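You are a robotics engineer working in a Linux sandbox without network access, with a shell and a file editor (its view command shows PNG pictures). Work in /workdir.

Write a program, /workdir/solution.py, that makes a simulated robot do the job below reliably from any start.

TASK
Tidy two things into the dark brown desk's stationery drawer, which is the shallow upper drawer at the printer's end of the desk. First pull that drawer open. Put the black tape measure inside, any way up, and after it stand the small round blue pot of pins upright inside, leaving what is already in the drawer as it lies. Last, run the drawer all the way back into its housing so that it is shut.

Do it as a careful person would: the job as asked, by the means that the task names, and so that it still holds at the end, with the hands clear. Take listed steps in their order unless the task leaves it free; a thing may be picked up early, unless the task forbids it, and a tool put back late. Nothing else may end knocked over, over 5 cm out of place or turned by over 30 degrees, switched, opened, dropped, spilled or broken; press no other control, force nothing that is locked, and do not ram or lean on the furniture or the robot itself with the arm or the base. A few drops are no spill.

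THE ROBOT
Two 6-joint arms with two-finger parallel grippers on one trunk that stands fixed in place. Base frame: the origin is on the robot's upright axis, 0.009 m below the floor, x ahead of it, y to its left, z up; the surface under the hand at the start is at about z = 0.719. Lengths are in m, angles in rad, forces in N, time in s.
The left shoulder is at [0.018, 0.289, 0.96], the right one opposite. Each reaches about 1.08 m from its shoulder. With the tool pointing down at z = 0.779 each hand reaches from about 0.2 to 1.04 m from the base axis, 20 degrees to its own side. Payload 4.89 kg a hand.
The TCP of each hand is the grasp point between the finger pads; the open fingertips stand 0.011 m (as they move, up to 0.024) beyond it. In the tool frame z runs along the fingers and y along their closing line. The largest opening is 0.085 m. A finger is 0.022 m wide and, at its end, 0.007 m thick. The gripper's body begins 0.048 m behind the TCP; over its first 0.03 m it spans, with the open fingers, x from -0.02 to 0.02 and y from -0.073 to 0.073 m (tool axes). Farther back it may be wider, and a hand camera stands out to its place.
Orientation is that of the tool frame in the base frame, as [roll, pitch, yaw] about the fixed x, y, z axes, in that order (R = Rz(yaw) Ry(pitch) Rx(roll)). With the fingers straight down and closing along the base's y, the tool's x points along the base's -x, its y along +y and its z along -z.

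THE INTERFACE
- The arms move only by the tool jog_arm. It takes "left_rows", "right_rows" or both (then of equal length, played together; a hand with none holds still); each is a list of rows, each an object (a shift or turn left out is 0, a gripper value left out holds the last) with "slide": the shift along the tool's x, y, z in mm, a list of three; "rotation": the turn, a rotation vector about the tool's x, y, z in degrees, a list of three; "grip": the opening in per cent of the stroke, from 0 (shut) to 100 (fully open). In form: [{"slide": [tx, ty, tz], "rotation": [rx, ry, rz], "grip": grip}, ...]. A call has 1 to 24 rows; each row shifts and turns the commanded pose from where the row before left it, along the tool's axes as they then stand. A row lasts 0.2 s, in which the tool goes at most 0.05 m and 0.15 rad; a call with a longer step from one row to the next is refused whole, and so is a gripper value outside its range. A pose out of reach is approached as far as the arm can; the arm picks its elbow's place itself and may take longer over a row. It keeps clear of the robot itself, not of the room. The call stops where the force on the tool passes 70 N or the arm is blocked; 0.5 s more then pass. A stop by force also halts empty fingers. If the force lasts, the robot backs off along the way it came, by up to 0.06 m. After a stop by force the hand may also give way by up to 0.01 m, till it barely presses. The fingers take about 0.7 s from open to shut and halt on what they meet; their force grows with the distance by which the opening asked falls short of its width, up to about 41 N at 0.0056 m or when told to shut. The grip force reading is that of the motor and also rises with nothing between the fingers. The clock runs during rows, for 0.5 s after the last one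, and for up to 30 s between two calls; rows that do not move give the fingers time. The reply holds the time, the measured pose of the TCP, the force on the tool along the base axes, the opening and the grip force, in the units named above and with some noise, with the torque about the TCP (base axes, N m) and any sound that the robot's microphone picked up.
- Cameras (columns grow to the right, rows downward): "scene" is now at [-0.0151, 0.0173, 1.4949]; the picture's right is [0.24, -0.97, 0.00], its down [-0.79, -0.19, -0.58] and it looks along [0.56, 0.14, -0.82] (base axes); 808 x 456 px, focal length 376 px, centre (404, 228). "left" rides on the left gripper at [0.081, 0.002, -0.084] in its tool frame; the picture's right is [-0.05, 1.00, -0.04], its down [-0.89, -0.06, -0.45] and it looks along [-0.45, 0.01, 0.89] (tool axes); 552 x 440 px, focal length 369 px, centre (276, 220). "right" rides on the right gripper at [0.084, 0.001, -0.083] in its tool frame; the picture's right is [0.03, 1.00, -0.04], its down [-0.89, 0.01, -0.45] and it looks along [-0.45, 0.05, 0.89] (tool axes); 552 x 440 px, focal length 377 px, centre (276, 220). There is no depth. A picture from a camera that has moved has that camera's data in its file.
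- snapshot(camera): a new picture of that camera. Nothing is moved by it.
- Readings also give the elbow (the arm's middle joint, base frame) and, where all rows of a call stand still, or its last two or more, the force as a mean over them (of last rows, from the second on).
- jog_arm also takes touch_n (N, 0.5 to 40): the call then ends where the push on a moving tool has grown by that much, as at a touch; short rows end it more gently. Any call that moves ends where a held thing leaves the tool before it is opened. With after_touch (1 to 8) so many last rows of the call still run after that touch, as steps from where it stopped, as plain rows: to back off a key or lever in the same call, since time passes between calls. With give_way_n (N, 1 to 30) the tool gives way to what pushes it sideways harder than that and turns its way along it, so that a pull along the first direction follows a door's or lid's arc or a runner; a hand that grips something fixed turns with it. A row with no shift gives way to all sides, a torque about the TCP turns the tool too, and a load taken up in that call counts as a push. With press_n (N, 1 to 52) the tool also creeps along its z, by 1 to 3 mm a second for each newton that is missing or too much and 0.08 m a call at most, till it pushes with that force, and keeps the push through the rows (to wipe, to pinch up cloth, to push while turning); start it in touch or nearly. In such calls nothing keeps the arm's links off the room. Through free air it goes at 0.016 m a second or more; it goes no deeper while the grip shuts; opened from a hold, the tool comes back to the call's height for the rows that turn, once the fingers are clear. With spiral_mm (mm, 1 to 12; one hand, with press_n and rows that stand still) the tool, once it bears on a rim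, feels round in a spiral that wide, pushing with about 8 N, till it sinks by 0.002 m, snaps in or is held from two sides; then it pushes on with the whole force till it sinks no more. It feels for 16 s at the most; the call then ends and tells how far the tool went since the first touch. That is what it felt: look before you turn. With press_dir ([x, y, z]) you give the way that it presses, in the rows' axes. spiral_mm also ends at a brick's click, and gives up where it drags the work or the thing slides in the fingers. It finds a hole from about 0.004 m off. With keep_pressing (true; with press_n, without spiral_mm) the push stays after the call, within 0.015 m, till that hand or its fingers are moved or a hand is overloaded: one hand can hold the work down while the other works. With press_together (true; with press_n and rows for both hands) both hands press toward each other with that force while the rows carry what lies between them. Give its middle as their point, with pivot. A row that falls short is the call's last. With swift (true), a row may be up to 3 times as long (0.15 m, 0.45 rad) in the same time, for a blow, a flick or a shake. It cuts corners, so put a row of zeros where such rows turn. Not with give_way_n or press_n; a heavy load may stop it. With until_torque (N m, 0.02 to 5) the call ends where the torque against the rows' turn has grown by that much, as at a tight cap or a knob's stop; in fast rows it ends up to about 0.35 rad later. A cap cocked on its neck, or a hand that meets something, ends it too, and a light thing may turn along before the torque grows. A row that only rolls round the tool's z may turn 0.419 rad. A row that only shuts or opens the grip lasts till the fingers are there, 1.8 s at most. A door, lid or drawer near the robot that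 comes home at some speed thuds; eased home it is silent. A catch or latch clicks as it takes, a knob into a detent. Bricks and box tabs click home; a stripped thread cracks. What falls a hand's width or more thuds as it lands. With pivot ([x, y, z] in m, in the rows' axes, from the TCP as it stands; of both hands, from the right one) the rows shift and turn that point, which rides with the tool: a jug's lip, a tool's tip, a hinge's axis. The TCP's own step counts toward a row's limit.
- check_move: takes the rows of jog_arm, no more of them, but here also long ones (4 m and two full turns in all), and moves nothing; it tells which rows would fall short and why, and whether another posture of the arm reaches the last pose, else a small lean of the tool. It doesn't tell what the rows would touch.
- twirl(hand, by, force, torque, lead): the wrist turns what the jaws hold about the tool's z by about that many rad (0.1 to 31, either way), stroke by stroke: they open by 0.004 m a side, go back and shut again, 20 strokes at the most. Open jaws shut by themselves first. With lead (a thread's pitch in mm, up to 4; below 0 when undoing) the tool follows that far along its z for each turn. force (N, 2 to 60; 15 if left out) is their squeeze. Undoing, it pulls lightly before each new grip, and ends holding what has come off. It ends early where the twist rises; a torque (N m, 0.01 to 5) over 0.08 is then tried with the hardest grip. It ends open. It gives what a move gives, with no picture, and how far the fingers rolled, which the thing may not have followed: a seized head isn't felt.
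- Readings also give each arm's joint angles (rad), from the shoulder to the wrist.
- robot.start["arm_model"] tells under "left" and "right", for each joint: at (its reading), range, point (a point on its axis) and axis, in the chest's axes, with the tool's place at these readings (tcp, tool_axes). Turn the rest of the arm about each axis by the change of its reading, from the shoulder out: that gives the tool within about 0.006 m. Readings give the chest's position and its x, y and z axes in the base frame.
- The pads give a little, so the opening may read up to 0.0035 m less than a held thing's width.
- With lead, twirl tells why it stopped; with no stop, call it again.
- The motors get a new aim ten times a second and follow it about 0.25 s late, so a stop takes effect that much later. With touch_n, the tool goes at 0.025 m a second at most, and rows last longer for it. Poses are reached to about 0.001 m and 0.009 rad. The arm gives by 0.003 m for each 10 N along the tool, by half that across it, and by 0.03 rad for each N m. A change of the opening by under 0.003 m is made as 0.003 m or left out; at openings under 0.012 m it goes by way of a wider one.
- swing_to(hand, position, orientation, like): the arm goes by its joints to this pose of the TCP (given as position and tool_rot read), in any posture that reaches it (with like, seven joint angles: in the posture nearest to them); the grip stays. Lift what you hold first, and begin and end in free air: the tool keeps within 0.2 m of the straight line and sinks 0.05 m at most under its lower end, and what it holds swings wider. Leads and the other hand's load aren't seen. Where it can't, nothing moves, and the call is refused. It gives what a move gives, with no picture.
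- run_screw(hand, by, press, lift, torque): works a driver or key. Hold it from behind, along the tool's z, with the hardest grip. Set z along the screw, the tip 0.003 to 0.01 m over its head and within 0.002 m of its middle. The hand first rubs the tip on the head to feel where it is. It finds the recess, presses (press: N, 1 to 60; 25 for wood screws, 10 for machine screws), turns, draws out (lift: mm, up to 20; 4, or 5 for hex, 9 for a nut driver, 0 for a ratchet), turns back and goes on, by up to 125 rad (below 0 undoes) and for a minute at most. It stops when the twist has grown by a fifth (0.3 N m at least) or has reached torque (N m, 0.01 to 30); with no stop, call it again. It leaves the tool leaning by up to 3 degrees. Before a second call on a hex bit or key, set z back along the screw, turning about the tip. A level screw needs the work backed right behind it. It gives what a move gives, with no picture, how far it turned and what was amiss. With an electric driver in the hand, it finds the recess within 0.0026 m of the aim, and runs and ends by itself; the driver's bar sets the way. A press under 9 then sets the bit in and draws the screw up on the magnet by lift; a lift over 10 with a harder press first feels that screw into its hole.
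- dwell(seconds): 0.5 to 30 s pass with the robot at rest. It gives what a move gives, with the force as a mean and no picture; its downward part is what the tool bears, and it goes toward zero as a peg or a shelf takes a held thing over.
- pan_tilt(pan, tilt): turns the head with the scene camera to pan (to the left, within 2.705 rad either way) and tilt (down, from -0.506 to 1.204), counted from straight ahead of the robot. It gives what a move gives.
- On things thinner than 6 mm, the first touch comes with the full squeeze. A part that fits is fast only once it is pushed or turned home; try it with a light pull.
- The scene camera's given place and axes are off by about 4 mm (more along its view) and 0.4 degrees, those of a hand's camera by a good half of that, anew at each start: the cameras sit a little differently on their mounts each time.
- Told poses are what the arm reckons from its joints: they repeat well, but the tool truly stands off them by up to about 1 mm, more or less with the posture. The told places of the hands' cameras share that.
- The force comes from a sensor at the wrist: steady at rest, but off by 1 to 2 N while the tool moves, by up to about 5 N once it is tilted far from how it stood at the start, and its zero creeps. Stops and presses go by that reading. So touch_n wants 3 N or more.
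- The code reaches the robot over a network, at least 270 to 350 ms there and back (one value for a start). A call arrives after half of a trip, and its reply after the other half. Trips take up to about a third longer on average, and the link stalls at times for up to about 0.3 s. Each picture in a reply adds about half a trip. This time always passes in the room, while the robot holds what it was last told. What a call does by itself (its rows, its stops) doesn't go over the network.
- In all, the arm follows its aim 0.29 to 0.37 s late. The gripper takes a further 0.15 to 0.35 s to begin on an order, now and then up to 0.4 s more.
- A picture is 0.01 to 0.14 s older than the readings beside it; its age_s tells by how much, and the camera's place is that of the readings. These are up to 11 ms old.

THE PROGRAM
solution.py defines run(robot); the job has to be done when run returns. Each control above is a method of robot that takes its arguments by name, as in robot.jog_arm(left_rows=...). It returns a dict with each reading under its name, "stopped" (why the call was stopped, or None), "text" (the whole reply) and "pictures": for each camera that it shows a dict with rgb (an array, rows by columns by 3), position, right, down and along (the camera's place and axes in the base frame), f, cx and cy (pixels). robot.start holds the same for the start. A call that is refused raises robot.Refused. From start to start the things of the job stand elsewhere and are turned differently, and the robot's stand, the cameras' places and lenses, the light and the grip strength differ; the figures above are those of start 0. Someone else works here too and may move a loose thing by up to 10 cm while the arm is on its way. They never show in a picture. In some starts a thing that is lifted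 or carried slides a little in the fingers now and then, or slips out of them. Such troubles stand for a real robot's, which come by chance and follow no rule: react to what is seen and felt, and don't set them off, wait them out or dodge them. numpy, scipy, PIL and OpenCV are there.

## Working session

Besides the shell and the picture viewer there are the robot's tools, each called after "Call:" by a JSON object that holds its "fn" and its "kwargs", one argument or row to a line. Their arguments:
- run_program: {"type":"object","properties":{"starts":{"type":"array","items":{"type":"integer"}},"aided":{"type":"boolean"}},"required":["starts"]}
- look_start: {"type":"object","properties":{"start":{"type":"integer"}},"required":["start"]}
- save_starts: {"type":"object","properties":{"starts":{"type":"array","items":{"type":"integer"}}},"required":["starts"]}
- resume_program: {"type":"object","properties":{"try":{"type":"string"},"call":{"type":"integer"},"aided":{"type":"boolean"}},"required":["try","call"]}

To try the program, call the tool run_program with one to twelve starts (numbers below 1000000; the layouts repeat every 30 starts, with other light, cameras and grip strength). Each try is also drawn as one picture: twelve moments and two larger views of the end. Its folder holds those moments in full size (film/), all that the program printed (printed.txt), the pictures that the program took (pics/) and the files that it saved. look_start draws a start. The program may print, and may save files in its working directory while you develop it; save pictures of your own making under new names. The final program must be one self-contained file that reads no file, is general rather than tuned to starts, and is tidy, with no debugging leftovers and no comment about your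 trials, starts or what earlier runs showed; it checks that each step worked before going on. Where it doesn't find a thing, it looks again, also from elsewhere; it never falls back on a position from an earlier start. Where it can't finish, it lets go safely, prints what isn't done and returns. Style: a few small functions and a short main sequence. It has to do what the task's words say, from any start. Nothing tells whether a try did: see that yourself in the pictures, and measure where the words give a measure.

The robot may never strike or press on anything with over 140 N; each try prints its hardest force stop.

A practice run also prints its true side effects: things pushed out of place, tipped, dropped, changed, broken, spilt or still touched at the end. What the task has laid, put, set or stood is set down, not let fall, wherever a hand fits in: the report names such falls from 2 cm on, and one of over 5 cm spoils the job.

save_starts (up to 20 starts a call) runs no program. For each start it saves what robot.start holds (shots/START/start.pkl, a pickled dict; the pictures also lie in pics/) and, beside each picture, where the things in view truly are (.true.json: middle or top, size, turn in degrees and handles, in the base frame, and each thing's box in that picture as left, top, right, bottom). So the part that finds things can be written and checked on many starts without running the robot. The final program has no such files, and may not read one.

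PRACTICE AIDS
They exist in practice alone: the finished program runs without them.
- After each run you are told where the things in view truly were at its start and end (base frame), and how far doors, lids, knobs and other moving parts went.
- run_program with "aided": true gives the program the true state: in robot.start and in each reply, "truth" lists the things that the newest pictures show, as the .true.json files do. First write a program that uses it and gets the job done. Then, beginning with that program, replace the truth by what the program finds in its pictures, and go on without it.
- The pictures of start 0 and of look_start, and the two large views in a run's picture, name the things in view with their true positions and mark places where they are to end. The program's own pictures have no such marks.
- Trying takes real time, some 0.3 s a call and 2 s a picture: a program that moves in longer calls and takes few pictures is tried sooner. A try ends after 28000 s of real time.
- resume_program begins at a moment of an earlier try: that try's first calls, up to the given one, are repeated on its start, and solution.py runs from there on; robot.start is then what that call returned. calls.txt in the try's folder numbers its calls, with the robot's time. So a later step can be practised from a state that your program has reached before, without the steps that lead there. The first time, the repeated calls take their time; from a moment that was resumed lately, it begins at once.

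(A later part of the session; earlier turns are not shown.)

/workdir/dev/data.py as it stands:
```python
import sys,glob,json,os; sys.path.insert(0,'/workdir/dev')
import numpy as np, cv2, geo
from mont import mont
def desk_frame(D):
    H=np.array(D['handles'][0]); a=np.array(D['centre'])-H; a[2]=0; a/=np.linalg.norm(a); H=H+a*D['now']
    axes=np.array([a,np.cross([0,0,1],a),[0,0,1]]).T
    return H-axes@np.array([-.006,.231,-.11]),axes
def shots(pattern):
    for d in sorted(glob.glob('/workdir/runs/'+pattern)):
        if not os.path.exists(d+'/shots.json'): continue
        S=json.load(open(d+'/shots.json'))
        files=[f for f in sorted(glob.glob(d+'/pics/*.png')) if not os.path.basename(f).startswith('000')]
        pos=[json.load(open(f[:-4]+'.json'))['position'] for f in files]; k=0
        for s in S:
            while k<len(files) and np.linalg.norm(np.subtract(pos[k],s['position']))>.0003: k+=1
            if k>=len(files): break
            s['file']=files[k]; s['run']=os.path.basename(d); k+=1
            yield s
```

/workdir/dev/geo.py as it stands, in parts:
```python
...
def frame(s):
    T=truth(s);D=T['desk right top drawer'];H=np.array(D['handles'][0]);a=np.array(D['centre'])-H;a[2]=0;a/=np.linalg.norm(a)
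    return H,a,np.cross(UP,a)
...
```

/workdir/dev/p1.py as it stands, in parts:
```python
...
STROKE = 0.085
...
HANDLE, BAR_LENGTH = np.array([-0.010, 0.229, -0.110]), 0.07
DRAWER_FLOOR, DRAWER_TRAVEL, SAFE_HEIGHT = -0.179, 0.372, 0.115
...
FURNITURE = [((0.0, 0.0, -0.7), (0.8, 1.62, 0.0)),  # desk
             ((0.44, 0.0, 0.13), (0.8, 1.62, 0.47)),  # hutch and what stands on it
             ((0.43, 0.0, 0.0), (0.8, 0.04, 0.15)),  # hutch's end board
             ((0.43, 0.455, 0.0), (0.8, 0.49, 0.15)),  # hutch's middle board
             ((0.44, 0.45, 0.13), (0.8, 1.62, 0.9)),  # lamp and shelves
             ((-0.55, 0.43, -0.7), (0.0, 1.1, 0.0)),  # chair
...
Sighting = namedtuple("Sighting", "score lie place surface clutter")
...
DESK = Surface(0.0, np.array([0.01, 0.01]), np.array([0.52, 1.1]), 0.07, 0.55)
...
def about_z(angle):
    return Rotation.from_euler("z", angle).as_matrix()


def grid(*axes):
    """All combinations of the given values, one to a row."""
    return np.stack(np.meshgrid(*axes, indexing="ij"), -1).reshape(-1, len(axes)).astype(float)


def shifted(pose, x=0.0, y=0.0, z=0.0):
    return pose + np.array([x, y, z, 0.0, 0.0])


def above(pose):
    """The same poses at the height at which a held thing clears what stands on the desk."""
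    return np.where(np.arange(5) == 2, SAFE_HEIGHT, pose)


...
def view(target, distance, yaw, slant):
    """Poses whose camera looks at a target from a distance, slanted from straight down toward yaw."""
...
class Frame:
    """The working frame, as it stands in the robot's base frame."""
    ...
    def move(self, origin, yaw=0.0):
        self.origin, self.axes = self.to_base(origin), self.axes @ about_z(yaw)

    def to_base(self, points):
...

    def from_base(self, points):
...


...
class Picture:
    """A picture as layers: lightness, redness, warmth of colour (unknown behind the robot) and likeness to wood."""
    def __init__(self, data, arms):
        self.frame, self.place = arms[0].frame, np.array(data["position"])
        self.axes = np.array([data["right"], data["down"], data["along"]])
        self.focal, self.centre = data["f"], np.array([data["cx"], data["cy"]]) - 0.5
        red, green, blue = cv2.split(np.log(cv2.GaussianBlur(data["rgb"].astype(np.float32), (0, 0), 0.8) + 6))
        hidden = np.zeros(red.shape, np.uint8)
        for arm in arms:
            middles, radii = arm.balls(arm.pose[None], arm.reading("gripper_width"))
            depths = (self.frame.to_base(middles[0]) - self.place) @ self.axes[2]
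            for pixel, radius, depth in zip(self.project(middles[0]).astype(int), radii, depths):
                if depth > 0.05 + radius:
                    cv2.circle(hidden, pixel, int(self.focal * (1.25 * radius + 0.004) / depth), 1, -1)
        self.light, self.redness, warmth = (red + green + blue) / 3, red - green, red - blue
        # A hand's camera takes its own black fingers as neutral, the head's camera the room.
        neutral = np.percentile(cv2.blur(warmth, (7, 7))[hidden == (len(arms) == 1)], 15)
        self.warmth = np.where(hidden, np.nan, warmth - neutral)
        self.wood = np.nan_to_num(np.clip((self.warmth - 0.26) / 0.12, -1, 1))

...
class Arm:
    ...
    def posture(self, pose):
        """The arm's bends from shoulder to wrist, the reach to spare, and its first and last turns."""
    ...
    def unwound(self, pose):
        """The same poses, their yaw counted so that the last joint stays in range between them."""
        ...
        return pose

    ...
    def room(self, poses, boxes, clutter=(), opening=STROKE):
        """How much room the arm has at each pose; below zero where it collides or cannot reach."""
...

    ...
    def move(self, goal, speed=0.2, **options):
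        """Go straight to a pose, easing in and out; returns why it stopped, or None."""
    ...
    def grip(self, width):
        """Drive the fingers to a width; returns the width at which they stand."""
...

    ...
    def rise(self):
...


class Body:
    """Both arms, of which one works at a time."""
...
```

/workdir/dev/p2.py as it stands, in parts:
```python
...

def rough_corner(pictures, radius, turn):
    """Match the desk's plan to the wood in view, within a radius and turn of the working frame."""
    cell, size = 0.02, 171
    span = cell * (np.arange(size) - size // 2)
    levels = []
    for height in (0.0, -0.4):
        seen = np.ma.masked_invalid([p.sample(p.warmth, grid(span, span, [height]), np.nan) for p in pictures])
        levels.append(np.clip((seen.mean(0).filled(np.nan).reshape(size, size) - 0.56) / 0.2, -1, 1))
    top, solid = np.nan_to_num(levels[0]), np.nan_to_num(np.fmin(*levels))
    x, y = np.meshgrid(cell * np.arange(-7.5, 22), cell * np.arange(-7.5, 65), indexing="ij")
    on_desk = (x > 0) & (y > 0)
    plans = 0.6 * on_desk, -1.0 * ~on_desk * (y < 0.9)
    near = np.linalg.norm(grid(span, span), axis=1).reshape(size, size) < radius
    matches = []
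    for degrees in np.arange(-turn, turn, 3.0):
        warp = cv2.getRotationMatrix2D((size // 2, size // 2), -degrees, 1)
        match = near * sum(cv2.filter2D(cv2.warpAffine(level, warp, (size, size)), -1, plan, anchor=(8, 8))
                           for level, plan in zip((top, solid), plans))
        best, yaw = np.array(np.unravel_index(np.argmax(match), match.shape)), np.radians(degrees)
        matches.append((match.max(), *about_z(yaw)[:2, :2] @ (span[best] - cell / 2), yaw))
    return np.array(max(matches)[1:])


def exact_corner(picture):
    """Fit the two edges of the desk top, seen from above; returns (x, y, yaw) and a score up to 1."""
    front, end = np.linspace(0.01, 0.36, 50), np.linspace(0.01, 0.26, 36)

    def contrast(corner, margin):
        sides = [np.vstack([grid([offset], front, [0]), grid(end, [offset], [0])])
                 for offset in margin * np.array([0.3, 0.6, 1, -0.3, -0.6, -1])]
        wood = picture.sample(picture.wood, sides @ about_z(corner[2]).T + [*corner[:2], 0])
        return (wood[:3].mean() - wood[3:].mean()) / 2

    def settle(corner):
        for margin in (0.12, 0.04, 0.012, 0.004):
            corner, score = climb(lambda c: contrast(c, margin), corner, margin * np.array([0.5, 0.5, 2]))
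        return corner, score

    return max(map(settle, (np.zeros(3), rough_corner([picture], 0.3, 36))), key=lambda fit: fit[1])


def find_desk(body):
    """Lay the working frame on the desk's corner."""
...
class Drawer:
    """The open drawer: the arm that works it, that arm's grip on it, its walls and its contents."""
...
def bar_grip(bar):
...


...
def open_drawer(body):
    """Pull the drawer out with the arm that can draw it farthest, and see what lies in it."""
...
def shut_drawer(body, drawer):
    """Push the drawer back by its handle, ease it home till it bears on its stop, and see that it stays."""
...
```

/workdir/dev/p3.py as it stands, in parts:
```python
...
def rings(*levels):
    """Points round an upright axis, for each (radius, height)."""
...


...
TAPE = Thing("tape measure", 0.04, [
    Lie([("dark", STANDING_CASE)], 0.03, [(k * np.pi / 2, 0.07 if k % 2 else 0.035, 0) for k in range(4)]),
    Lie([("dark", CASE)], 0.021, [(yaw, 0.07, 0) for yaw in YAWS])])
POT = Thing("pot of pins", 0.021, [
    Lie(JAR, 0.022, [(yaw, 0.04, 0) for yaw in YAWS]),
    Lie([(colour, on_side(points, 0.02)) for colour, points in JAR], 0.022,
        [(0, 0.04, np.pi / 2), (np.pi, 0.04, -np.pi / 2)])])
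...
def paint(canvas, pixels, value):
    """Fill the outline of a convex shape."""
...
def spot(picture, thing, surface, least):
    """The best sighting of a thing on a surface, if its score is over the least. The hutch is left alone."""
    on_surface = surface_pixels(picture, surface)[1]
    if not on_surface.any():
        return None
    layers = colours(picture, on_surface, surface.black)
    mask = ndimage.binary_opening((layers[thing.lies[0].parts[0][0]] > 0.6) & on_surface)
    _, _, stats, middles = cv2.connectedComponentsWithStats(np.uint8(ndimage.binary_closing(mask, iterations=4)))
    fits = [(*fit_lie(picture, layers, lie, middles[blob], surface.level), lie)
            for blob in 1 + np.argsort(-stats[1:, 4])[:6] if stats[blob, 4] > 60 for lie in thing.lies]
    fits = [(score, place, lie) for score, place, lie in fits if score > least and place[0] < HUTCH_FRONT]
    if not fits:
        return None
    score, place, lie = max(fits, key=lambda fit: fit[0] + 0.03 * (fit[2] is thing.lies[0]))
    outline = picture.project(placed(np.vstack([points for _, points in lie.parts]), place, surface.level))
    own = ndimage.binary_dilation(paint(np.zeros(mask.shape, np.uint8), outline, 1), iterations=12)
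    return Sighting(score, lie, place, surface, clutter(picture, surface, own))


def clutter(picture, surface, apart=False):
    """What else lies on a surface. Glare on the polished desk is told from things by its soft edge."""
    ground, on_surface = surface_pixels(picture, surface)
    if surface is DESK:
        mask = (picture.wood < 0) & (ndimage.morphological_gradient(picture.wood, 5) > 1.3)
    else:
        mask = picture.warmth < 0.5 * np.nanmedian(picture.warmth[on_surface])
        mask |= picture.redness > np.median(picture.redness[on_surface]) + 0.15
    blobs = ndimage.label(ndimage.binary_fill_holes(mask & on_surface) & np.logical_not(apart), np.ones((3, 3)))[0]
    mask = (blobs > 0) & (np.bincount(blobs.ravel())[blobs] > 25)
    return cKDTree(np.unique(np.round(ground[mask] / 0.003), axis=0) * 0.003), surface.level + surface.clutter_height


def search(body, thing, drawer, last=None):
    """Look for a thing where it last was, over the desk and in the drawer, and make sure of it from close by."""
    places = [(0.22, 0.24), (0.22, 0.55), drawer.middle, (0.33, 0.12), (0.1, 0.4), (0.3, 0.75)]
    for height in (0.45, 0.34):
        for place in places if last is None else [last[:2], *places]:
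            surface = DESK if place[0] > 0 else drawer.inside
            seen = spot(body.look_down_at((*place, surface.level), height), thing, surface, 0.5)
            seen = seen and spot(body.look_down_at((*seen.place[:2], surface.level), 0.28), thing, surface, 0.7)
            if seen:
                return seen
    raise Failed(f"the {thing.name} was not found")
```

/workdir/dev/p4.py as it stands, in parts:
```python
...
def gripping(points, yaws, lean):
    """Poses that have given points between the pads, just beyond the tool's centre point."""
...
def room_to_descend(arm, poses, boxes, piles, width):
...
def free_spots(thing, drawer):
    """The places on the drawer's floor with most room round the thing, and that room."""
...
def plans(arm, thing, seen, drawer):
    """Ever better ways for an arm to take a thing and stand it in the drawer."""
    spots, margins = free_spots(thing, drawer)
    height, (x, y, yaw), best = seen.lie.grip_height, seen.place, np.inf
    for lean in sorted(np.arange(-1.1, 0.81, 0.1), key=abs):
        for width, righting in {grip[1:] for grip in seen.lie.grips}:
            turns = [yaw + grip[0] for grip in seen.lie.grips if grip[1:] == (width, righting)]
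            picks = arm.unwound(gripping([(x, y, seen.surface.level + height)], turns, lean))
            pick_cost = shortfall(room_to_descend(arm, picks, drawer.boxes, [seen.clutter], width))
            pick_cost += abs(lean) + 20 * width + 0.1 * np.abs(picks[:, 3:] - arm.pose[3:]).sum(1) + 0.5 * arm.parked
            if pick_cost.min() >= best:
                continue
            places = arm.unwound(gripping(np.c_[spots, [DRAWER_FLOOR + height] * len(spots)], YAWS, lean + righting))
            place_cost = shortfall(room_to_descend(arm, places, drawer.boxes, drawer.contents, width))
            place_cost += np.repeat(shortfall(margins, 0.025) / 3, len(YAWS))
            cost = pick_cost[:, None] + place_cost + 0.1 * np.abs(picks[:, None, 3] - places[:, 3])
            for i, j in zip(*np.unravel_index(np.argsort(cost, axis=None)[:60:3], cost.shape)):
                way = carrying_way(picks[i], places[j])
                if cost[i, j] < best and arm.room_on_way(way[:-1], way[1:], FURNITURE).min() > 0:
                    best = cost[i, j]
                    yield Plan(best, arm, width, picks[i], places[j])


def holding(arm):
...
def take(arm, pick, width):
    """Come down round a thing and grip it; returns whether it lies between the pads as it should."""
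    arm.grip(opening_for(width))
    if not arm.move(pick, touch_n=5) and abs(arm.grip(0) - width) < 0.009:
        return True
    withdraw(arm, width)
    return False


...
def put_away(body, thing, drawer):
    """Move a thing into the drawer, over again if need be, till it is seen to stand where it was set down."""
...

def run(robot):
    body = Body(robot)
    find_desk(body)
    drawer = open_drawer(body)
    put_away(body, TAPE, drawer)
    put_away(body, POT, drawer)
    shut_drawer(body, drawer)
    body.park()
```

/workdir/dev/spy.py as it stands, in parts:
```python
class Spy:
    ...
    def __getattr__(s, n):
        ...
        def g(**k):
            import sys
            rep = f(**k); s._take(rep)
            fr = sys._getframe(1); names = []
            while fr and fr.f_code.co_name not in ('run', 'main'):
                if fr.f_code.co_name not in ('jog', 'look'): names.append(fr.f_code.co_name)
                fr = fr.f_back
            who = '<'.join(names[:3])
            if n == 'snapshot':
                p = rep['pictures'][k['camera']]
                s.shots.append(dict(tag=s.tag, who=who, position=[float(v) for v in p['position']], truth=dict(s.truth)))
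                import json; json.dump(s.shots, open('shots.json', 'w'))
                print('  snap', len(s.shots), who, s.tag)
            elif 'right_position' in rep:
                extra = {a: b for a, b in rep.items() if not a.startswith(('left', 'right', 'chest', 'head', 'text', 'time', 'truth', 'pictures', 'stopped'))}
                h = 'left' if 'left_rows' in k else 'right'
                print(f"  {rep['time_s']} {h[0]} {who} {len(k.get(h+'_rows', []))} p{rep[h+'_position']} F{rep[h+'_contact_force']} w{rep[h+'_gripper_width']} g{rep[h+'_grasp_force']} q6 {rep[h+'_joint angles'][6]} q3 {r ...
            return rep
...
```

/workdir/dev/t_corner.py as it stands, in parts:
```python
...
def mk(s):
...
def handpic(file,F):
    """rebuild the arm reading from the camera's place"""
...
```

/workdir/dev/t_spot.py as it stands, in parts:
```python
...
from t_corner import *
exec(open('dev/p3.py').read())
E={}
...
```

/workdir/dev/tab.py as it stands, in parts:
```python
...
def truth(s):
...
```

View /tmp/a.png

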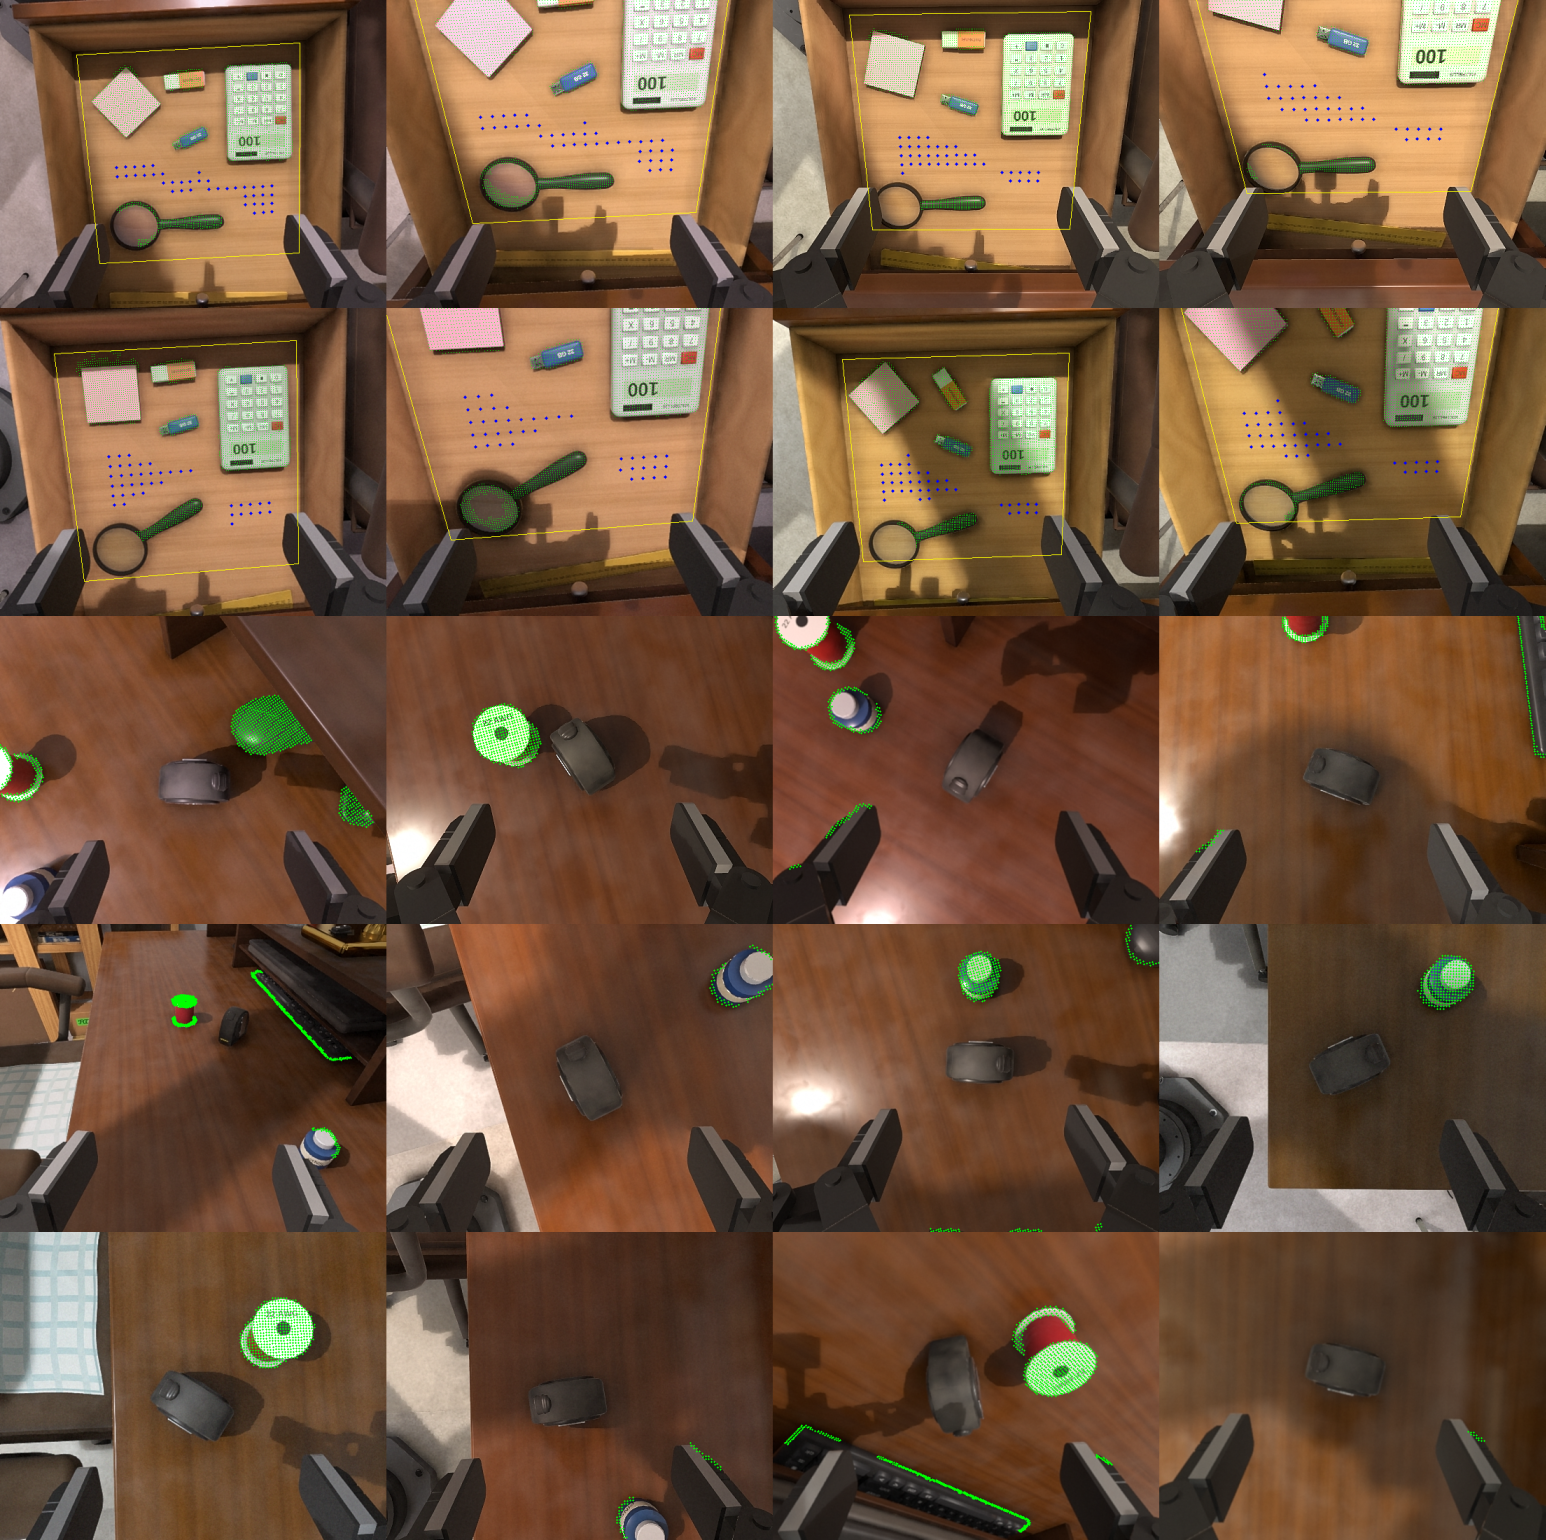

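```bash
cd /workdir && python3 - <<'E'
p=open('dev/p3.py').read()
p=p.replace('''        mask |= picture.redness > np.median(picture.redness[on_surface]) + 0.15
    blobs = ndimage.label(ndimage.binary_fill_holes(mask & on_surface) & np.logical_not(apart), np.ones((3, 3)))[0]
''','''        mask |= picture.redness > np.median(picture.redness[on_surface]) + 0.15
        mask |= ndimage.black_tophat(picture.light, 11) > 0.55
    apart = ndimage.binary_dilation(np.isnan(picture.warmth) | apart, iterations=12)
    blobs = ndimage.label(ndimage.binary_fill_holes(mask & on_surface) & ~apart, np.ones((3, 3)))[0]
''')
p=p.replace('''    own = ndimage.binary_dilation(paint(np.zeros(mask.shape, np.uint8), outline, 1), iterations=12)
''','''    own = paint(np.zeros(mask.shape, np.uint8), outline, 1) > 0
''').replace("thing, surface, 0.7)","thing, surface, 0.62)")
open('dev/p3.py','w').write(p)
E
cat dev/fake.py; cat > dev/t_plan.py <<'E'
import sys,time; sys.path.insert(0,'dev')
from t_corner import *
exec(open('dev/p3.py').read()+open('dev/p4.py').read())
np.set_printoptions(precision=2)
S=[s for s in shots('008_start32') if s['tag']=='drawer'][0]
F0=Frame(); F0.origin,F0.axes=desk_frame(S['truth']['desk right top drawer']); now=S['truth']['desk right top drawer']['now']
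C0=clutter(handpic(S['file'],F0),Drawer(None,bar_grip(HANDLE)-[now,0,0,0,0]).inside)
def disc(c,r): return rings((r,0),(r/2,0))[:,:2]+c[:2]
starts=[int(a) for a in sys.argv[1:]] or sorted(map(int,os.listdir('shots')))
for s in starts:
    r,F,A=mk(s); T=geo.truth(s); F.origin,F.axes=desk_frame(T['desk right top drawer'])
    travels=np.linspace(0.03,DRAWER_TRAVEL,58); way=bar_grip(HANDLE)-np.outer(travels,[1,0,0,0,0])
    reach={a:travels[np.minimum.accumulate(a.room(way,FURNITURE))>0.005].max(initial=0) for a in A}
    arm=max(A,key=reach.get); D=Drawer(arm,bar_grip(HANDLE)-[reach[arm]-.012,0,0,0,0])
    for a in A: a.parked=a is not arm
    D.contents=[(cKDTree(C0[0].data+[now-reach[arm]+.012,0]),C0[1])]
    vr=[arm.room(arm.unwound(view(HANDLE,d,0.,sl))[None],FURNITURE)[0] for d,sl in((.36,.45),(.22,1.2))]
    line=f"{s} {arm.name[0]} {reach[arm]:.2f} v{min(vr):.3f}"; 
    for th,other in((TAPE,POT),(POT,None)):
        if th.name not in T: line+=' ?'; continue
        t=T[th.name]; c=F.from_base(t['centre']); yaw=np.radians(t['yaw'])-np.arctan2(F.axes[1,0],F.axes[0,0])
        pts=[grid(np.arange(.43,.5,.01),np.arange(0,1,.01))]+[disc(F.from_base(T[n]['centre']),.025) for n in T if 'spool' in n or 'wire' in n or (other and n==other.name)]
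        seen=Sighting(1,th.lies[0],np.r_[c[:2],yaw],DESK,(cKDTree(np.vstack(pts)),.07)); t0=time.time()
        W=[p for a in A for p in plans(a,th,seen,D)]
        if not W: line+=f' | NOPLAN {c}'; continue
        p=min(W,key=lambda p:p.cost); line+=f" | {p.arm.name[0]} c{p.cost:.1f} w{p.width} lean{p.pick[4]:.1f} to{p.place[:2]} {time.time()-t0:.0f}s"
        D.boxes.append(((*p.place[:2]-.04,DRAWER_FLOOR),(*p.place[:2]+.04,DRAWER_FLOOR+.07)))
    print(line)
E
time python3 dev/t_plan.py > /tmp/plan.txt; wc -l /tmp/plan.txt; grep -v "r 0.37.*| r c[01].. w0.035 lean-\?0.[0-3].*| r c[012].. w0.04 lean-\?0.[0-3]" /tmp/plan.txt; head -3 /tmp/plan.txt
```

```text
import sys; sys.path.insert(0,'/workdir/dev')
import geo, numpy as np
from tab import truth
class R: pass
def arms(M,s):
    r=R(); r.start=geo.start(s); A=M.Arm(r,'right'); B=M.Arm(r,'left'); A.other,B.other=B,A
    H,a,l=geo.frame(s); yaw=np.arctan2(a[1],a[0])
    M.reframe(A,H-M.about_z(yaw)@np.array([-.006,.231,-.11]),yaw)
    return A,B,yaw
90 /tmp/plan.txt
0 r 0.37 v0.082 | r c2.2 w0.035 lean0.5 to[-0.06  0.34] 2s | r c0.8 w0.04 lean0.0 to[-0.1   0.22] 1s
2 r 0.37 v0.082 | r c6.3 w0.07 lean-0.8 to[-0.11  0.21] 1s | r c0.8 w0.04 lean0.0 to[-0.07  0.33] 0s
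5 r 0.37 v0.082 | r c2.3 w0.035 lean0.5 to[-0.06  0.33] 2s | r c0.8 w0.04 lean0.0 to[-0.1   0.24] 0s
9 r 0.37 v0.082 | r c2.4 w0.07 lean0.0 to[-0.1   0.22] 3s | r c1.1 w0.04 lean0.1 to[-0.13  0.12] 1s
15 r 0.37 v0.082 | r c3.4 w0.07 lean-0.7 to[-0.11  0.22] 1s | r c0.8 w0.04 lean0.0 to[-0.07  0.33] 1s
16 r 0.37 v0.082 | r c2.9 w0.07 lean0.5 to[-0.1   0.22] 3s | r c0.8 w0.04 lean0.0 to[-0.07  0.33] 0s
17 l 0.37 v0.082 | r c2.6 w0.035 lean0.4 to[-0.06  0.33] 2s | r c2.0 w0.04 lean0.5 to[-0.09  0.21] 1s
18 r 0.37 v0.082 | r c2.4 w0.035 lean-0.5 to[-0.1  0.2] 3s | r c0.8 w0.04 lean0.0 to[-0.07  0.33] 0s
19 r 0.37 v0.082 | r c2.8 w0.07 lean0.4 to[-0.1   0.22] 1s | r c0.8 w0.04 lean0.0 to[-0.07  0.33] 1s
23 l 0.37 v0.082 | r c3.1 w0.035 lean-0.7 to[-0.06  0.32] 1s | r c1.5 w0.04 lean0.1 to[-0.1   0.24] 0s
24 r 0.37 v0.082 | r c1.7 w0.035 lean0.0 to[-0.1   0.22] 4s | r c1.6 w0.04 lean0.5 to[-0.13  0.1 ] 1s
25 r 0.37 v0.082 | r c2.2 w0.035 lean0.5 to[-0.06  0.33] 3s | r c0.8 w0.04 lean0.0 to[-0.1   0.22] 0s
26 r 0.37 v0.082 | r c2.9 w0.07 lean0.5 to[-0.1   0.22] 3s | r c0.8 w0.04 lean0.0 to[-0.07  0.33] 0s
27 r 0.37 v0.082 | r c2.9 w0.07 lean0.5 to[-0.1   0.22] 3s | r c1.1 w0.04 lean0.1 to[-0.13  0.12] 1s
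28 r 0.37 v0.082 | r c3.8 w0.07 lean-0.7 to[-0.11  0.22] 1s | r c0.8 w0.04 lean0.0 to[-0.07  0.33] 0s
30 r 0.37 v0.082 | r c2.2 w0.035 lean0.5 to[-0.06  0.34] 2s | r c0.8 w0.04 lean0.0 to[-0.1   0.22] 1s
33 r 0.31 v0.030 | l c3.3 w0.035 lean0.6 to[-0.07  0.15] 1s | l c3.1 w0.04 lean0.3 to[-0.04  0.27] 2s
35 r 0.37 v0.082 | r c4.6 w0.035 lean-0.9 to[-0.11  0.2 ] 1s | r c0.8 w0.04 lean0.0 to[-0.07  0.33] 1s
45 r 0.37 v0.082 | r c3.4 w0.07 lean-0.7 to[-0.11  0.22] 1s | r c0.8 w0.04 lean0.0 to[-0.07  0.33] 1s
48 r 0.37 v0.082 | r c2.4 w0.035 lean-0.5 to[-0.1  0.2] 3s | r c0.8 w0.04 lean0.0 to[-0.07  0.33] 0s
49 r 0.37 v0.082 | r c2.8 w0.07 lean0.4 to[-0.1   0.22] 1s | r c0.8 w0.04 lean0.0 to[-0.07  0.33] 0s
55 r 0.37 v0.082 | r c2.2 w0.035 lean0.5 to[-0.06  0.33] 3s | r c0.8 w0.04 lean0.0 to[-0.1   0.22] 0s
56 r 0.37 v0.082 | r c2.9 w0.07 lean0.5 to[-0.1   0.22] 3s | r c0.8 w0.04 lean0.0 to[-0.07  0.33] 0s
57 r 0.37 v0.082 | r c2.9 w0.07 lean0.5 to[-0.1   0.22] 3s | r c1.1 w0.04 lean0.1 to[-0.13  0.12] 1s
60 r 0.37 v0.082 | r c2.2 w0.035 lean0.5 to[-0.06  0.34] 2s | r c0.8 w0.04 lean0.0 to[-0.1   0.21] 1s
62 r 0.37 v0.082 | r c6.3 w0.07 lean-0.8 to[-0.11  0.21] 1s | r c0.8 w0.04 lean0.0 to[-0.07  0.33] 0s
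65 r 0.37 v0.082 | r c4.4 w0.035 lean-0.9 to[-0.11  0.2 ] 1s | r c0.8 w0.04 lean0.0 to[-0.07  0.33] 1s
69 r 0.37 v0.082 | r c2.4 w0.07 lean0.0 to[-0.1   0.22] 3s | r c1.1 w0.04 lean0.1 to[-0.13  0.12] 1s
75 r 0.37 v0.082 | NOPLAN [0.23 0.56 0.03] | r c0.8 w0.04 lean0.0 to[-0.1   0.22] 1s
76 r 0.37 v0.082 | r c2.9 w0.07 lean0.5 to[-0.1   0.22] 3s | r c0.8 w0.04 lean0.0 to[-0.07  0.33] 0s
77 l 0.37 v0.082 | r c2.6 w0.035 lean0.4 to[-0.06  0.33] 2s | r c2.0 w0.04 lean0.5 to[-0.09  0.21] 1s
78 r 0.37 v0.082 | r c2.8 w0.07 lean0.4 to[-0.1   0.22] 2s | r c0.8 w0.04 lean0.0 to[-0.07  0.33] 0s
79 r 0.37 v0.082 | r c2.8 w0.07 lean0.4 to[-0.1   0.22] 1s | r c0.8 w0.04 lean0.0 to[-0.07  0.33] 0s
83 l 0.37 v0.082 | r c2.5 w0.035 lean0.4 to[-0.06  0.34] 1s | r c1.4 w0.04 lean0.1 to[-0.1   0.24] 1s
84 r 0.37 v0.082 | r c1.7 w0.035 lean0.0 to[-0.1   0.22] 4s | r c1.6 w0.04 lean0.5 to[-0.13  0.1 ] 1s
85 r 0.37 v0.082 | r c2.7 w0.07 lean0.3 to[-0.1   0.22] 2s | r c0.8 w0.04 lean0.0 to[-0.07  0.33] 0s
86 r 0.37 v0.082 | r c2.9 w0.07 lean0.5 to[-0.1   0.22] 3s | r c0.8 w0.04 lean0.0 to[-0.07  0.33] 0s
87 r 0.37 v0.082 | r c2.9 w0.07 lean0.5 to[-0.1   0.22] 3s | r c1.2 w0.04 lean0.1 to[-0.13  0.12] 1s
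88 l 0.37 v0.082 | r c3.6 w0.07 lean0.6 to[-0.11  0.22] 1s | l c1.2 w0.04 lean-0.1 to[-0.13  0.13] 1s
93 r 0.31 v0.030 | l c3.3 w0.035 lean0.6 to[-0.07  0.15] 1s | l c3.1 w0.04 lean0.3 to[-0.04  0.27] 2s
95 r 0.37 v0.082 | r c2.6 w0.035 lean-0.7 to[-0.1   0.22] 1s | r c0.8 w0.04 lean0.0 to[-0.07  0.33] 1s
107 l 0.37 v0.082 | r c2.6 w0.035 lean0.4 to[-0.06  0.33] 2s | r c2.0 w0.04 lean0.5 to[-0.09  0.21] 1s
113 l 0.37 v0.082 | r c3.1 w0.035 lean-0.7 to[-0.06  0.32] 1s | r c1.5 w0.04 lean0.1 to[-0.1   0.24] 0s
123 r 0.37 v0.082 | r c1.7 w0.035 lean0.1 to[-0.06  0.33] 2s ?
125 r 0.37 v0.082 | r c2.6 w0.035 lean-0.7 to[-0.1   0.22] 1s | r c0.8 w0.04 lean0.0 to[-0.07  0.33] 1s
137 l 0.37 v0.082 | r c2.6 w0.035 lean0.3 to[-0.06  0.33] 2s | r c1.7 w0.04 lean0.3 to[-0.1   0.22] 0s
143 l 0.37 v0.082 | r c3.2 w0.035 lean-0.7 to[-0.06  0.32] 1s | r c1.5 w0.04 lean0.1 to[-0.1   0.22] 0s
167 l 0.37 v0.082 | r c2.6 w0.035 lean0.4 to[-0.06  0.33] 2s | r c2.0 w0.04 lean0.5 to[-0.09  0.21] 1s
0 r 0.37 v0.082 | r c2.2 w0.035 lean0.5 to[-0.06  0.34] 2s | r c0.8 w0.04 lean0.0 to[-0.1   0.22] 1s
1 r 0.37 v0.082 | r c1.7 w0.035 lean0.0 to[-0.1   0.22] 3s | r c1.1 w0.04 lean0.1 to[-0.13  0.12] 1s
2 r 0.37 v0.082 | r c6.3 w0.07 lean-0.8 to[-0.11  0.21] 1s | r c0.8 w0.04 lean0.0 to[-0.07  0.33] 0s
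real	4m58.056s
user	4m57.023s
sys	0m0.213s
```

```bash
cd /workdir && cat > /tmp/v.py <<'E'
import sys; s=sys.argv[1]; src=open('dev/t_plan.py').read().replace("for th,other in((TAPE,POT),(POT,None))","for th,other in((TAPE,POT),)").replace("        D.boxes.append","        #")
exec(src)
print(t['centre'],np.degrees(yaw),[ (n,F.from_base(T[n]['centre'])) for n in T if 'spool' in n or 'pot' in n],[a.shoulder for a in A])
spots,m=free_spots(TAPE,D)
for a in A:
  for lean in np.arange(-1.3,1.01,.1):
    picks=a.unwound(gripping([(*c[:2],.03)],yaw+np.arange(4)*np.pi/2,lean))
    sp=np.minimum(a.posture(picks)[1],a.posture(above(picks))[1])
    if sp.max()>-.01:
        pl=a.unwound(gripping(np.c_[spots,[DRAWER_FLOOR+.03]*40],YAWS,lean))
        print(a.name,round(lean,1),'spare',sp,'roll',a.posture(picks)[3][np.argmax(sp)].round(2),'room',room_to_descend(a,picks,D.boxes,[seen.clutter],.07).max().round(3),'place',room_to_descend(a,pl,D.boxes,D.contents,.07).max().round(3))
E
python3 /tmp/v.py 75; python3 /tmp/v.py 2;  python3 /tmp/v.py 35
```

```text
75 r 0.37 v0.082 | NOPLAN [0.23 0.56 0.03]
[1.02, -0.037, 0.739] 134.58557678859785 [('pot of pins', array([0.22, 0.13, 0.02])), ('wire spool', array([0.13, 0.59, 0.03]))] [array([-0.2 , -0.38,  0.26]), array([-0.78,  0.23,  0.26])]
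right -1.3 spare [-0.26  0.   -0.06 -0.41] roll -3.06 room -0.064 place -0.002
right -1.2 spare [-0.25  0.01 -0.06 -0.39] roll -3.03 room -0.062 place 0.007
right -1.1 spare [-0.23  0.02 -0.06 -0.38] roll -3.0 room -0.06 place 0.014
right -1.0 spare [-0.22  0.02 -0.06 -0.36] roll -2.98 room -0.06 place 0.02
right -0.9 spare [-0.21  0.02 -0.06 -0.33] roll -2.96 room -0.003 place 0.02
right -0.8 spare [-0.19  0.02 -0.06 -0.31] roll -2.94 room -0.002 place 0.02
right -0.7 spare [-0.18  0.01 -0.06 -0.29] roll -2.93 room -0.0 place 0.021
right -0.6 spare [-0.17  0.   -0.07 -0.27] roll -2.92 room 0.001 place 0.021
right -0.5 spare [-0.16 -0.01 -0.07 -0.24] roll -2.91 room -0.011 place 0.021
right 0.5 spare [-0.07 -0.24 -0.16 -0.01] roll 0.23 room -0.011 place 0.021
right 0.6 spare [-0.07 -0.27 -0.17  0.  ] roll 0.22 room 0.001 place 0.017
right 0.7 spare [-0.06 -0.29 -0.18  0.01] roll 0.21 room -0.0 place 0.009
right 0.8 spare [-0.06 -0.31 -0.19  0.02] roll 0.2 room -0.002 place 0.003
right 0.9 spare [-0.06 -0.33 -0.21  0.02] roll 0.18 room -0.006 place -0.006
right 1.0 spare [-0.06 -0.36 -0.22  0.02] roll 0.16 room -0.018 place -0.018
2 r 0.37 v0.082 | r c6.3 w0.07 lean-0.8 to[-0.11  0.21] 1s
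[1.006, -0.464, 0.747] -34.32464411483085 [('pot of pins', array([0.19, 0.32, 0.02]))] [array([-0.25, -0.39,  0.25]), array([-0.9 ,  0.15,  0.25])]
right -1.3 spare [-0.13 -0.34 -0.03  0.11] roll 3.04 room -0.036 place -0.002
right -1.2 spare [-0.12 -0.32 -0.03  0.12] roll 3.0 room -0.031 place 0.007
right -1.1 spare [-0.1  -0.3  -0.02  0.12] roll 2.97 room 0.004 place 0.014
right -1.0 spare [-0.09 -0.28 -0.02  0.13] roll 2.94 room 0.004 place 0.02
right -0.9 spare [-0.08 -0.26 -0.02  0.13] roll 2.92 room 0.004 place 0.02
right -0.8 spare [-0.07 -0.23 -0.02  0.12] roll 2.9 room 0.004 place 0.02
right -0.7 spare [-0.07 -0.21 -0.01  0.11] roll 2.88 room 0.002 place 0.021
right -0.6 spare [-0.06 -0.19 -0.01  0.1 ] roll 2.87 room -0.0 place 0.021
right -0.5 spare [-0.05 -0.16 -0.02  0.09] roll 2.86 room -0.002 place 0.021
right -0.4 spare [-0.05 -0.13 -0.02  0.07] roll 2.86 room -0.003 place 0.021
right -0.3 spare [-0.04 -0.11 -0.02  0.05] roll 2.86 room -0.005 place 0.021
right -0.2 spare [-0.04 -0.08 -0.02  0.02] roll 2.86 room -0.005 place 0.021
right -0.1 spare [-0.03 -0.05 -0.02 -0.  ] roll 2.86 room -0.008 place 0.021
right 0.1 spare [-0.02 -0.   -0.03 -0.05] roll -0.28 room -0.007 place 0.021
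right 0.2 spare [-0.02  0.02 -0.04 -0.08] roll -0.29 room -0.005 place 0.021
right 0.3 spare [-0.02  0.05 -0.04 -0.11] roll -0.29 room -0.005 place 0.021
right 0.4 spare [-0.02  0.07 -0.05 -0.13] roll -0.28 room -0.003 place 0.021
right 0.5 spare [-0.02  0.09 -0.05 -0.16] roll -0.28 room -0.002 place 0.021
right 0.6 spare [-0.01  0.1  -0.06 -0.19] roll -0.27 room -0.0 place 0.017
right 0.7 spare [-0.01  0.11 -0.07 -0.21] roll -0.26 room 0.002 place 0.009
right 0.8 spare [-0.02  0.12 -0.07 -0.23] roll -0.24 room 0.004 place 0.003
right 0.9 spare [-0.02  0.13 -0.08 -0.26] roll -0.22 room -0.006 place -0.006
right 1.0 spare [-0.02  0.13 -0.09 -0.28] roll -0.2 room -0.018 place -0.018
35 r 0.37 v0.082 | r c4.6 w0.035 lean-0.9 to[-0.11  0.2 ] 1s
[1.049, -0.127, 0.744] 108.53480981370258 [('pot of pins', array([0.15, 0.27, 0.02]))] [array([-0.16, -0.4 ,  0.25]), array([-0.82,  0.12,  0.25])]
right -1.2 spare [-0.35 -0.04 -0.01 -0.33] roll 2.59 room -0.008 place 0.007
right -1.1 spare [-0.33 -0.03  0.   -0.31] roll 2.5 room 0.002 place 0.014
right -1.0 spare [-0.31 -0.02  0.01 -0.29] roll 2.43 room 0.007 place 0.02
right -0.9 spare [-0.29 -0.02  0.01 -0.28] roll 2.37 room 0.007 place 0.02
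right -0.8 spare [-0.27 -0.02  0.01 -0.26] roll 2.33 room 0.004 place 0.02
right -0.7 spare [-0.25 -0.02 -0.   -0.24] roll 2.3 room -0.003 place 0.021
right 0.7 spare [-0.   -0.24 -0.25 -0.02] roll -0.84 room -0.003 place 0.009
right 0.8 spare [ 0.01 -0.26 -0.27 -0.02] roll -0.81 room 0.004 place 0.005
right 0.9 spare [ 0.01 -0.28 -0.29 -0.02] roll -0.77 room -0.006 place -0.006
right 1.0 spare [ 0.01 -0.29 -0.31 -0.02] roll -0.72 room -0.018 place -0.018
```

```bash
cd /workdir && python3 - <<'E'
p=open('dev/p3.py').read()
p=p.replace('''[(k * np.pi / 2, 0.07 if k % 2 else 0.035, 0) for k in range(4)]),''','''
        [(half + off, 0.035 + 0.03 * abs(off), 0) for half in (0, np.pi) for off in (-0.4, -0.2, 0, 0.2, 0.4)]
        + [(half + off, 0.07 + 0.03 * abs(off), 0) for half in (-np.pi / 2, np.pi / 2) for off in (-0.12, 0, 0.12)]),''').replace("0.03, \n","0.03,\n")
open('dev/p3.py','w').write(p)
p=open('dev/p4.py').read()
p=p.replace("abs(arm.grip(0) - width) < 0.009","0.028 < arm.grip(0) < width + 0.008")
p=p.replace("abs(lean) + 20 * width","abs(lean) + 30 * width")
p=p[:p.index('def run(robot)')]+'''def let_go(body):
    """Lower whatever a hand still holds till it bears, open the hands and draw them clear."""
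    for arm in body.arms:
        if holding(arm):
            arm.move(shifted(arm.pose, z=-0.3), speed=0.025, touch_n=4)
        arm.grip(STROKE)
        arm.rise()


def run(robot):
    body = Body(robot)
    to_do = ["open the drawer", "put the tape measure in", "stand the pot of pins in", "shut the drawer"]
    try:
        find_desk(body)
        drawer = open_drawer(body)
        to_do.pop(0)
        for thing in (TAPE, POT):
            put_away(body, thing, drawer)
            to_do.pop(0)
        shut_drawer(body, drawer)
        print("Done: both things are in the drawer, and it is shut.")
    except (Failed, robot.Refused) as trouble:
        print(f"Stopped, as {trouble}. Not done: {', '.join(to_do)}.")
        let_go(body)
'''
open('dev/p4.py','w').write(p)
E
cat > dev/wrap.py <<'E'


main = run


def run(robot):
    import contextlib, traceback, pickle
    spy = Spy(robot); G = globals(); keep = []; notes = []; B = []
    np.set_printoptions(precision=3, suppress=True, linewidth=200)
    def true_frame():
        D = spy.truth.get('desk right top drawer')
        if not D: return None
        H = np.array(D['handles'][0]); a = np.array(D['centre']) - H; a[2] = 0; a /= np.linalg.norm(a); H = H + a * D['now']
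        axes = np.array([a, np.cross([0, 0, 1], a), [0, 0, 1]]).T
        return H - axes @ np.array([-.006, .231, -.11]), axes
    def hook(name, after):
        f = G[name]
        def g(*a, **k):
            r = f(*a, **k); after(r, *a); return r
        g.__name__ = name; G[name] = g
    def corner(kind):
        def after(r, pics, *a):
            c, sc = (r, 0) if kind == 'rough' else r
            F = (pics[0] if kind == 'rough' else pics).frame; T = true_frame(); e = ''
            if T: d = T[1].T @ F.axes @ about_z(c[2]); e = np.r_[((F.to_base(np.r_[c[:2], 0]) - T[0]) @ T[1]), np.degrees(np.arctan2(d[1, 0], d[0, 0]))]
            print('##', kind, c, round(sc, 2), 'err', e)
        return after
    def on_spot(r, pic, thing, surface, least):
        t = spy.truth.get(thing.name); e = ''
        if t: c = pic.frame.from_base(t['centre']); e = f"true {c} yaw {t['yaw']} tilt {t['tilt']} err {(r.place[:2] - c[:2]) * 1000 if r else ''}"
        print('## spot', thing.name, 'desk' if surface is DESK else 'drawer', r and (round(float(r.score), 2), [l is r.lie for l in thing.lies].index(True), r.place), e)
    hook('rough_corner', corner('rough')); hook('exact_corner', corner('exact')); hook('spot', on_spot)
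    hook('fit_bar', lambda r, *a: print('## bar', (r[0] - HANDLE) * 1000, round(r[1], 2)))
    hook('take', lambda r, arm, *a: (print('## take', r, arm.name, *a), notes.append(f"take:{int(bool(r))}{arm.name[0]}")))
    hook('carry', lambda r, arm, *a: (print('## carry', bool(r), *a), notes.append(f"carry:{int(bool(r))}")))
    init = Picture.__init__
    def pinit(s, data, arms):
        init(s, data, arms)
        keep.append(dict(position=list(data['position']), origin=s.frame.origin, axes=s.frame.axes, arms={a.name: {k: v for k, v in a.state.items() if k.startswith((a.name, 'chest'))} for a in arms}))
    Picture.__init__ = pinit
    with open('log.txt', 'w') as f, contextlib.redirect_stdout(f):
        try: main(spy)
        except Exception: traceback.print_exc(file=f)
    pickle.dump(keep, open('frames.pkl', 'wb'))
    print(open('log.txt').read().split('\n')[-2][:120], *notes, len(spy.shots), 'pics')
E
sed -i "s/not in ('jog', 'look')/not in ('jog', 'look', 'g')/; s/ q6 {rep\[h+'_joint angles'\]\[6\]} q3 {rep\[h+'_joint angles'\]\[3\]}//" dev/spy.py
cat > dev/build.sh <<'E'
#!/bin/bash
cd /workdir
cat dev/p1.py dev/p2.py dev/p3.py dev/p4.py > solution.py
if [ "$1" != clean ]; then cat dev/spy.py $2 dev/wrap.py >> solution.py; fi
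python3 -m py_compile solution.py && wc -l solution.py
E
chmod +x dev/build.sh; tail -c 50 dev/p1.py | od -c | tail -3; dev/build.sh
```

```text
0000040   t   u   r   n       a   r   m   .   l   o   o   k   (   )  \n
0000060  \n  \n
0000062
868 solution.py
```

Call:
{"fn": "run_program", "kwargs": {
  "starts": [0,1],
  "aided": true
}}

```text
start 0: the program ran to its end; ended at 214 s after 97 calls; force stops 0; side effects: none; picture: runs/013_start0/film.png
truly, at the start (base frame, m): desk right top drawer middle [0.863, -0.277, 0.566], slid to 0.0 (shut 0.0, open 0.38); tape measure middle [1.047, -0.24, 0.753], turned 27.0 degrees; pot of pins middle [0.809, -0.174, 0.742], turned -60.0 degrees; desk right writing slide middle [0.884, -0.297, 0.67], slid to 0.0 (shut 0.0, open 0.3); copy holder middle [1.019, -0.551, 1.023], turned -133.0 degrees
truly, at the end (base frame, m): desk right top drawer middle [0.863, -0.277, 0.566], slid to -0.0 (shut 0.0, open 0.38); tape measure middle [0.811, -0.352, 0.574], turned -178.0 degrees; pot of pins middle [0.957, -0.261, 0.563], turned -43.0 degrees; desk right writing slide middle [0.884, -0.297, 0.67], slid to 0.0 (shut 0.0, open 0.3)
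truly, parts that move: desk right top drawer slides from 0 (shut) to 380 (open) mm: 0 at the start, 0 to 359.5 on the way, -0 at the end; desk right writing slide slides from 0 (shut) to 300 (open) mm: 0 at the start, 0 to 0 on the way, 0 at the end; desk right file drawer slides from 0 (shut) to 400 (open) mm: 0 at the start, 0 to 0 on the way, 0 at the end; stapler arm turns from 0 (shut) to 9 (open) degrees: -0 at the start, -0 to -0 on the way, -0 at the end
Done: both things are in the drawer, and it is shut. take:1r carry:1 take:1r carry:1 24 pics

start 1: the program ran to its end; ended at 201 s after 93 calls; force stops 0; side effects: none; picture: runs/013_start1/film.png
truly, at the start (base frame, m): desk right top drawer middle [0.838, -0.306, 0.563], slid to 0.0 (shut 0.0, open 0.38); tape measure middle [0.857, -0.303, 0.75], turned -131.0 degrees; pot of pins middle [0.967, -0.274, 0.739], turned -86.0 degrees; copy holder middle [0.998, -0.578, 1.021], turned -132.0 degrees; desk right writing slide middle [0.86, -0.326, 0.668], slid to 0.0 (shut 0.0, open 0.3)
truly, at the end (base frame, m): desk right top drawer middle [0.838, -0.306, 0.563], slid to -0.0 (shut 0.0, open 0.38); tape measure middle [0.786, -0.388, 0.571], turned -131.0 degrees; pot of pins middle [0.938, -0.286, 0.56], turned -44.0 degrees; desk right writing slide middle [0.86, -0.326, 0.668], slid to 0.0 (shut 0.0, open 0.3); wire spool middle [1.0, -0.119, 0.741], turned -42.0 degrees
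truly, parts that move: desk right top drawer slides from 0 (shut) to 380 (open) mm: 0 at the start, 0 to 363.8 on the way, -0 at the end; desk right writing slide slides from 0 (shut) to 300 (open) mm: 0 at the start, 0 to 0 on the way, 0 at the end; desk right file drawer slides from 0 (shut) to 400 (open) mm: 0 at the start, 0 to 0 on the way, 0 at the end; stapler arm turns from 0 (shut) to 9 (open) degrees: -0 at the start, -0 to -0 on the way, -0 at the end
Done: both things are in the drawer, and it is shut. take:1r carry:1 take:1r carry:1 20 pics
```

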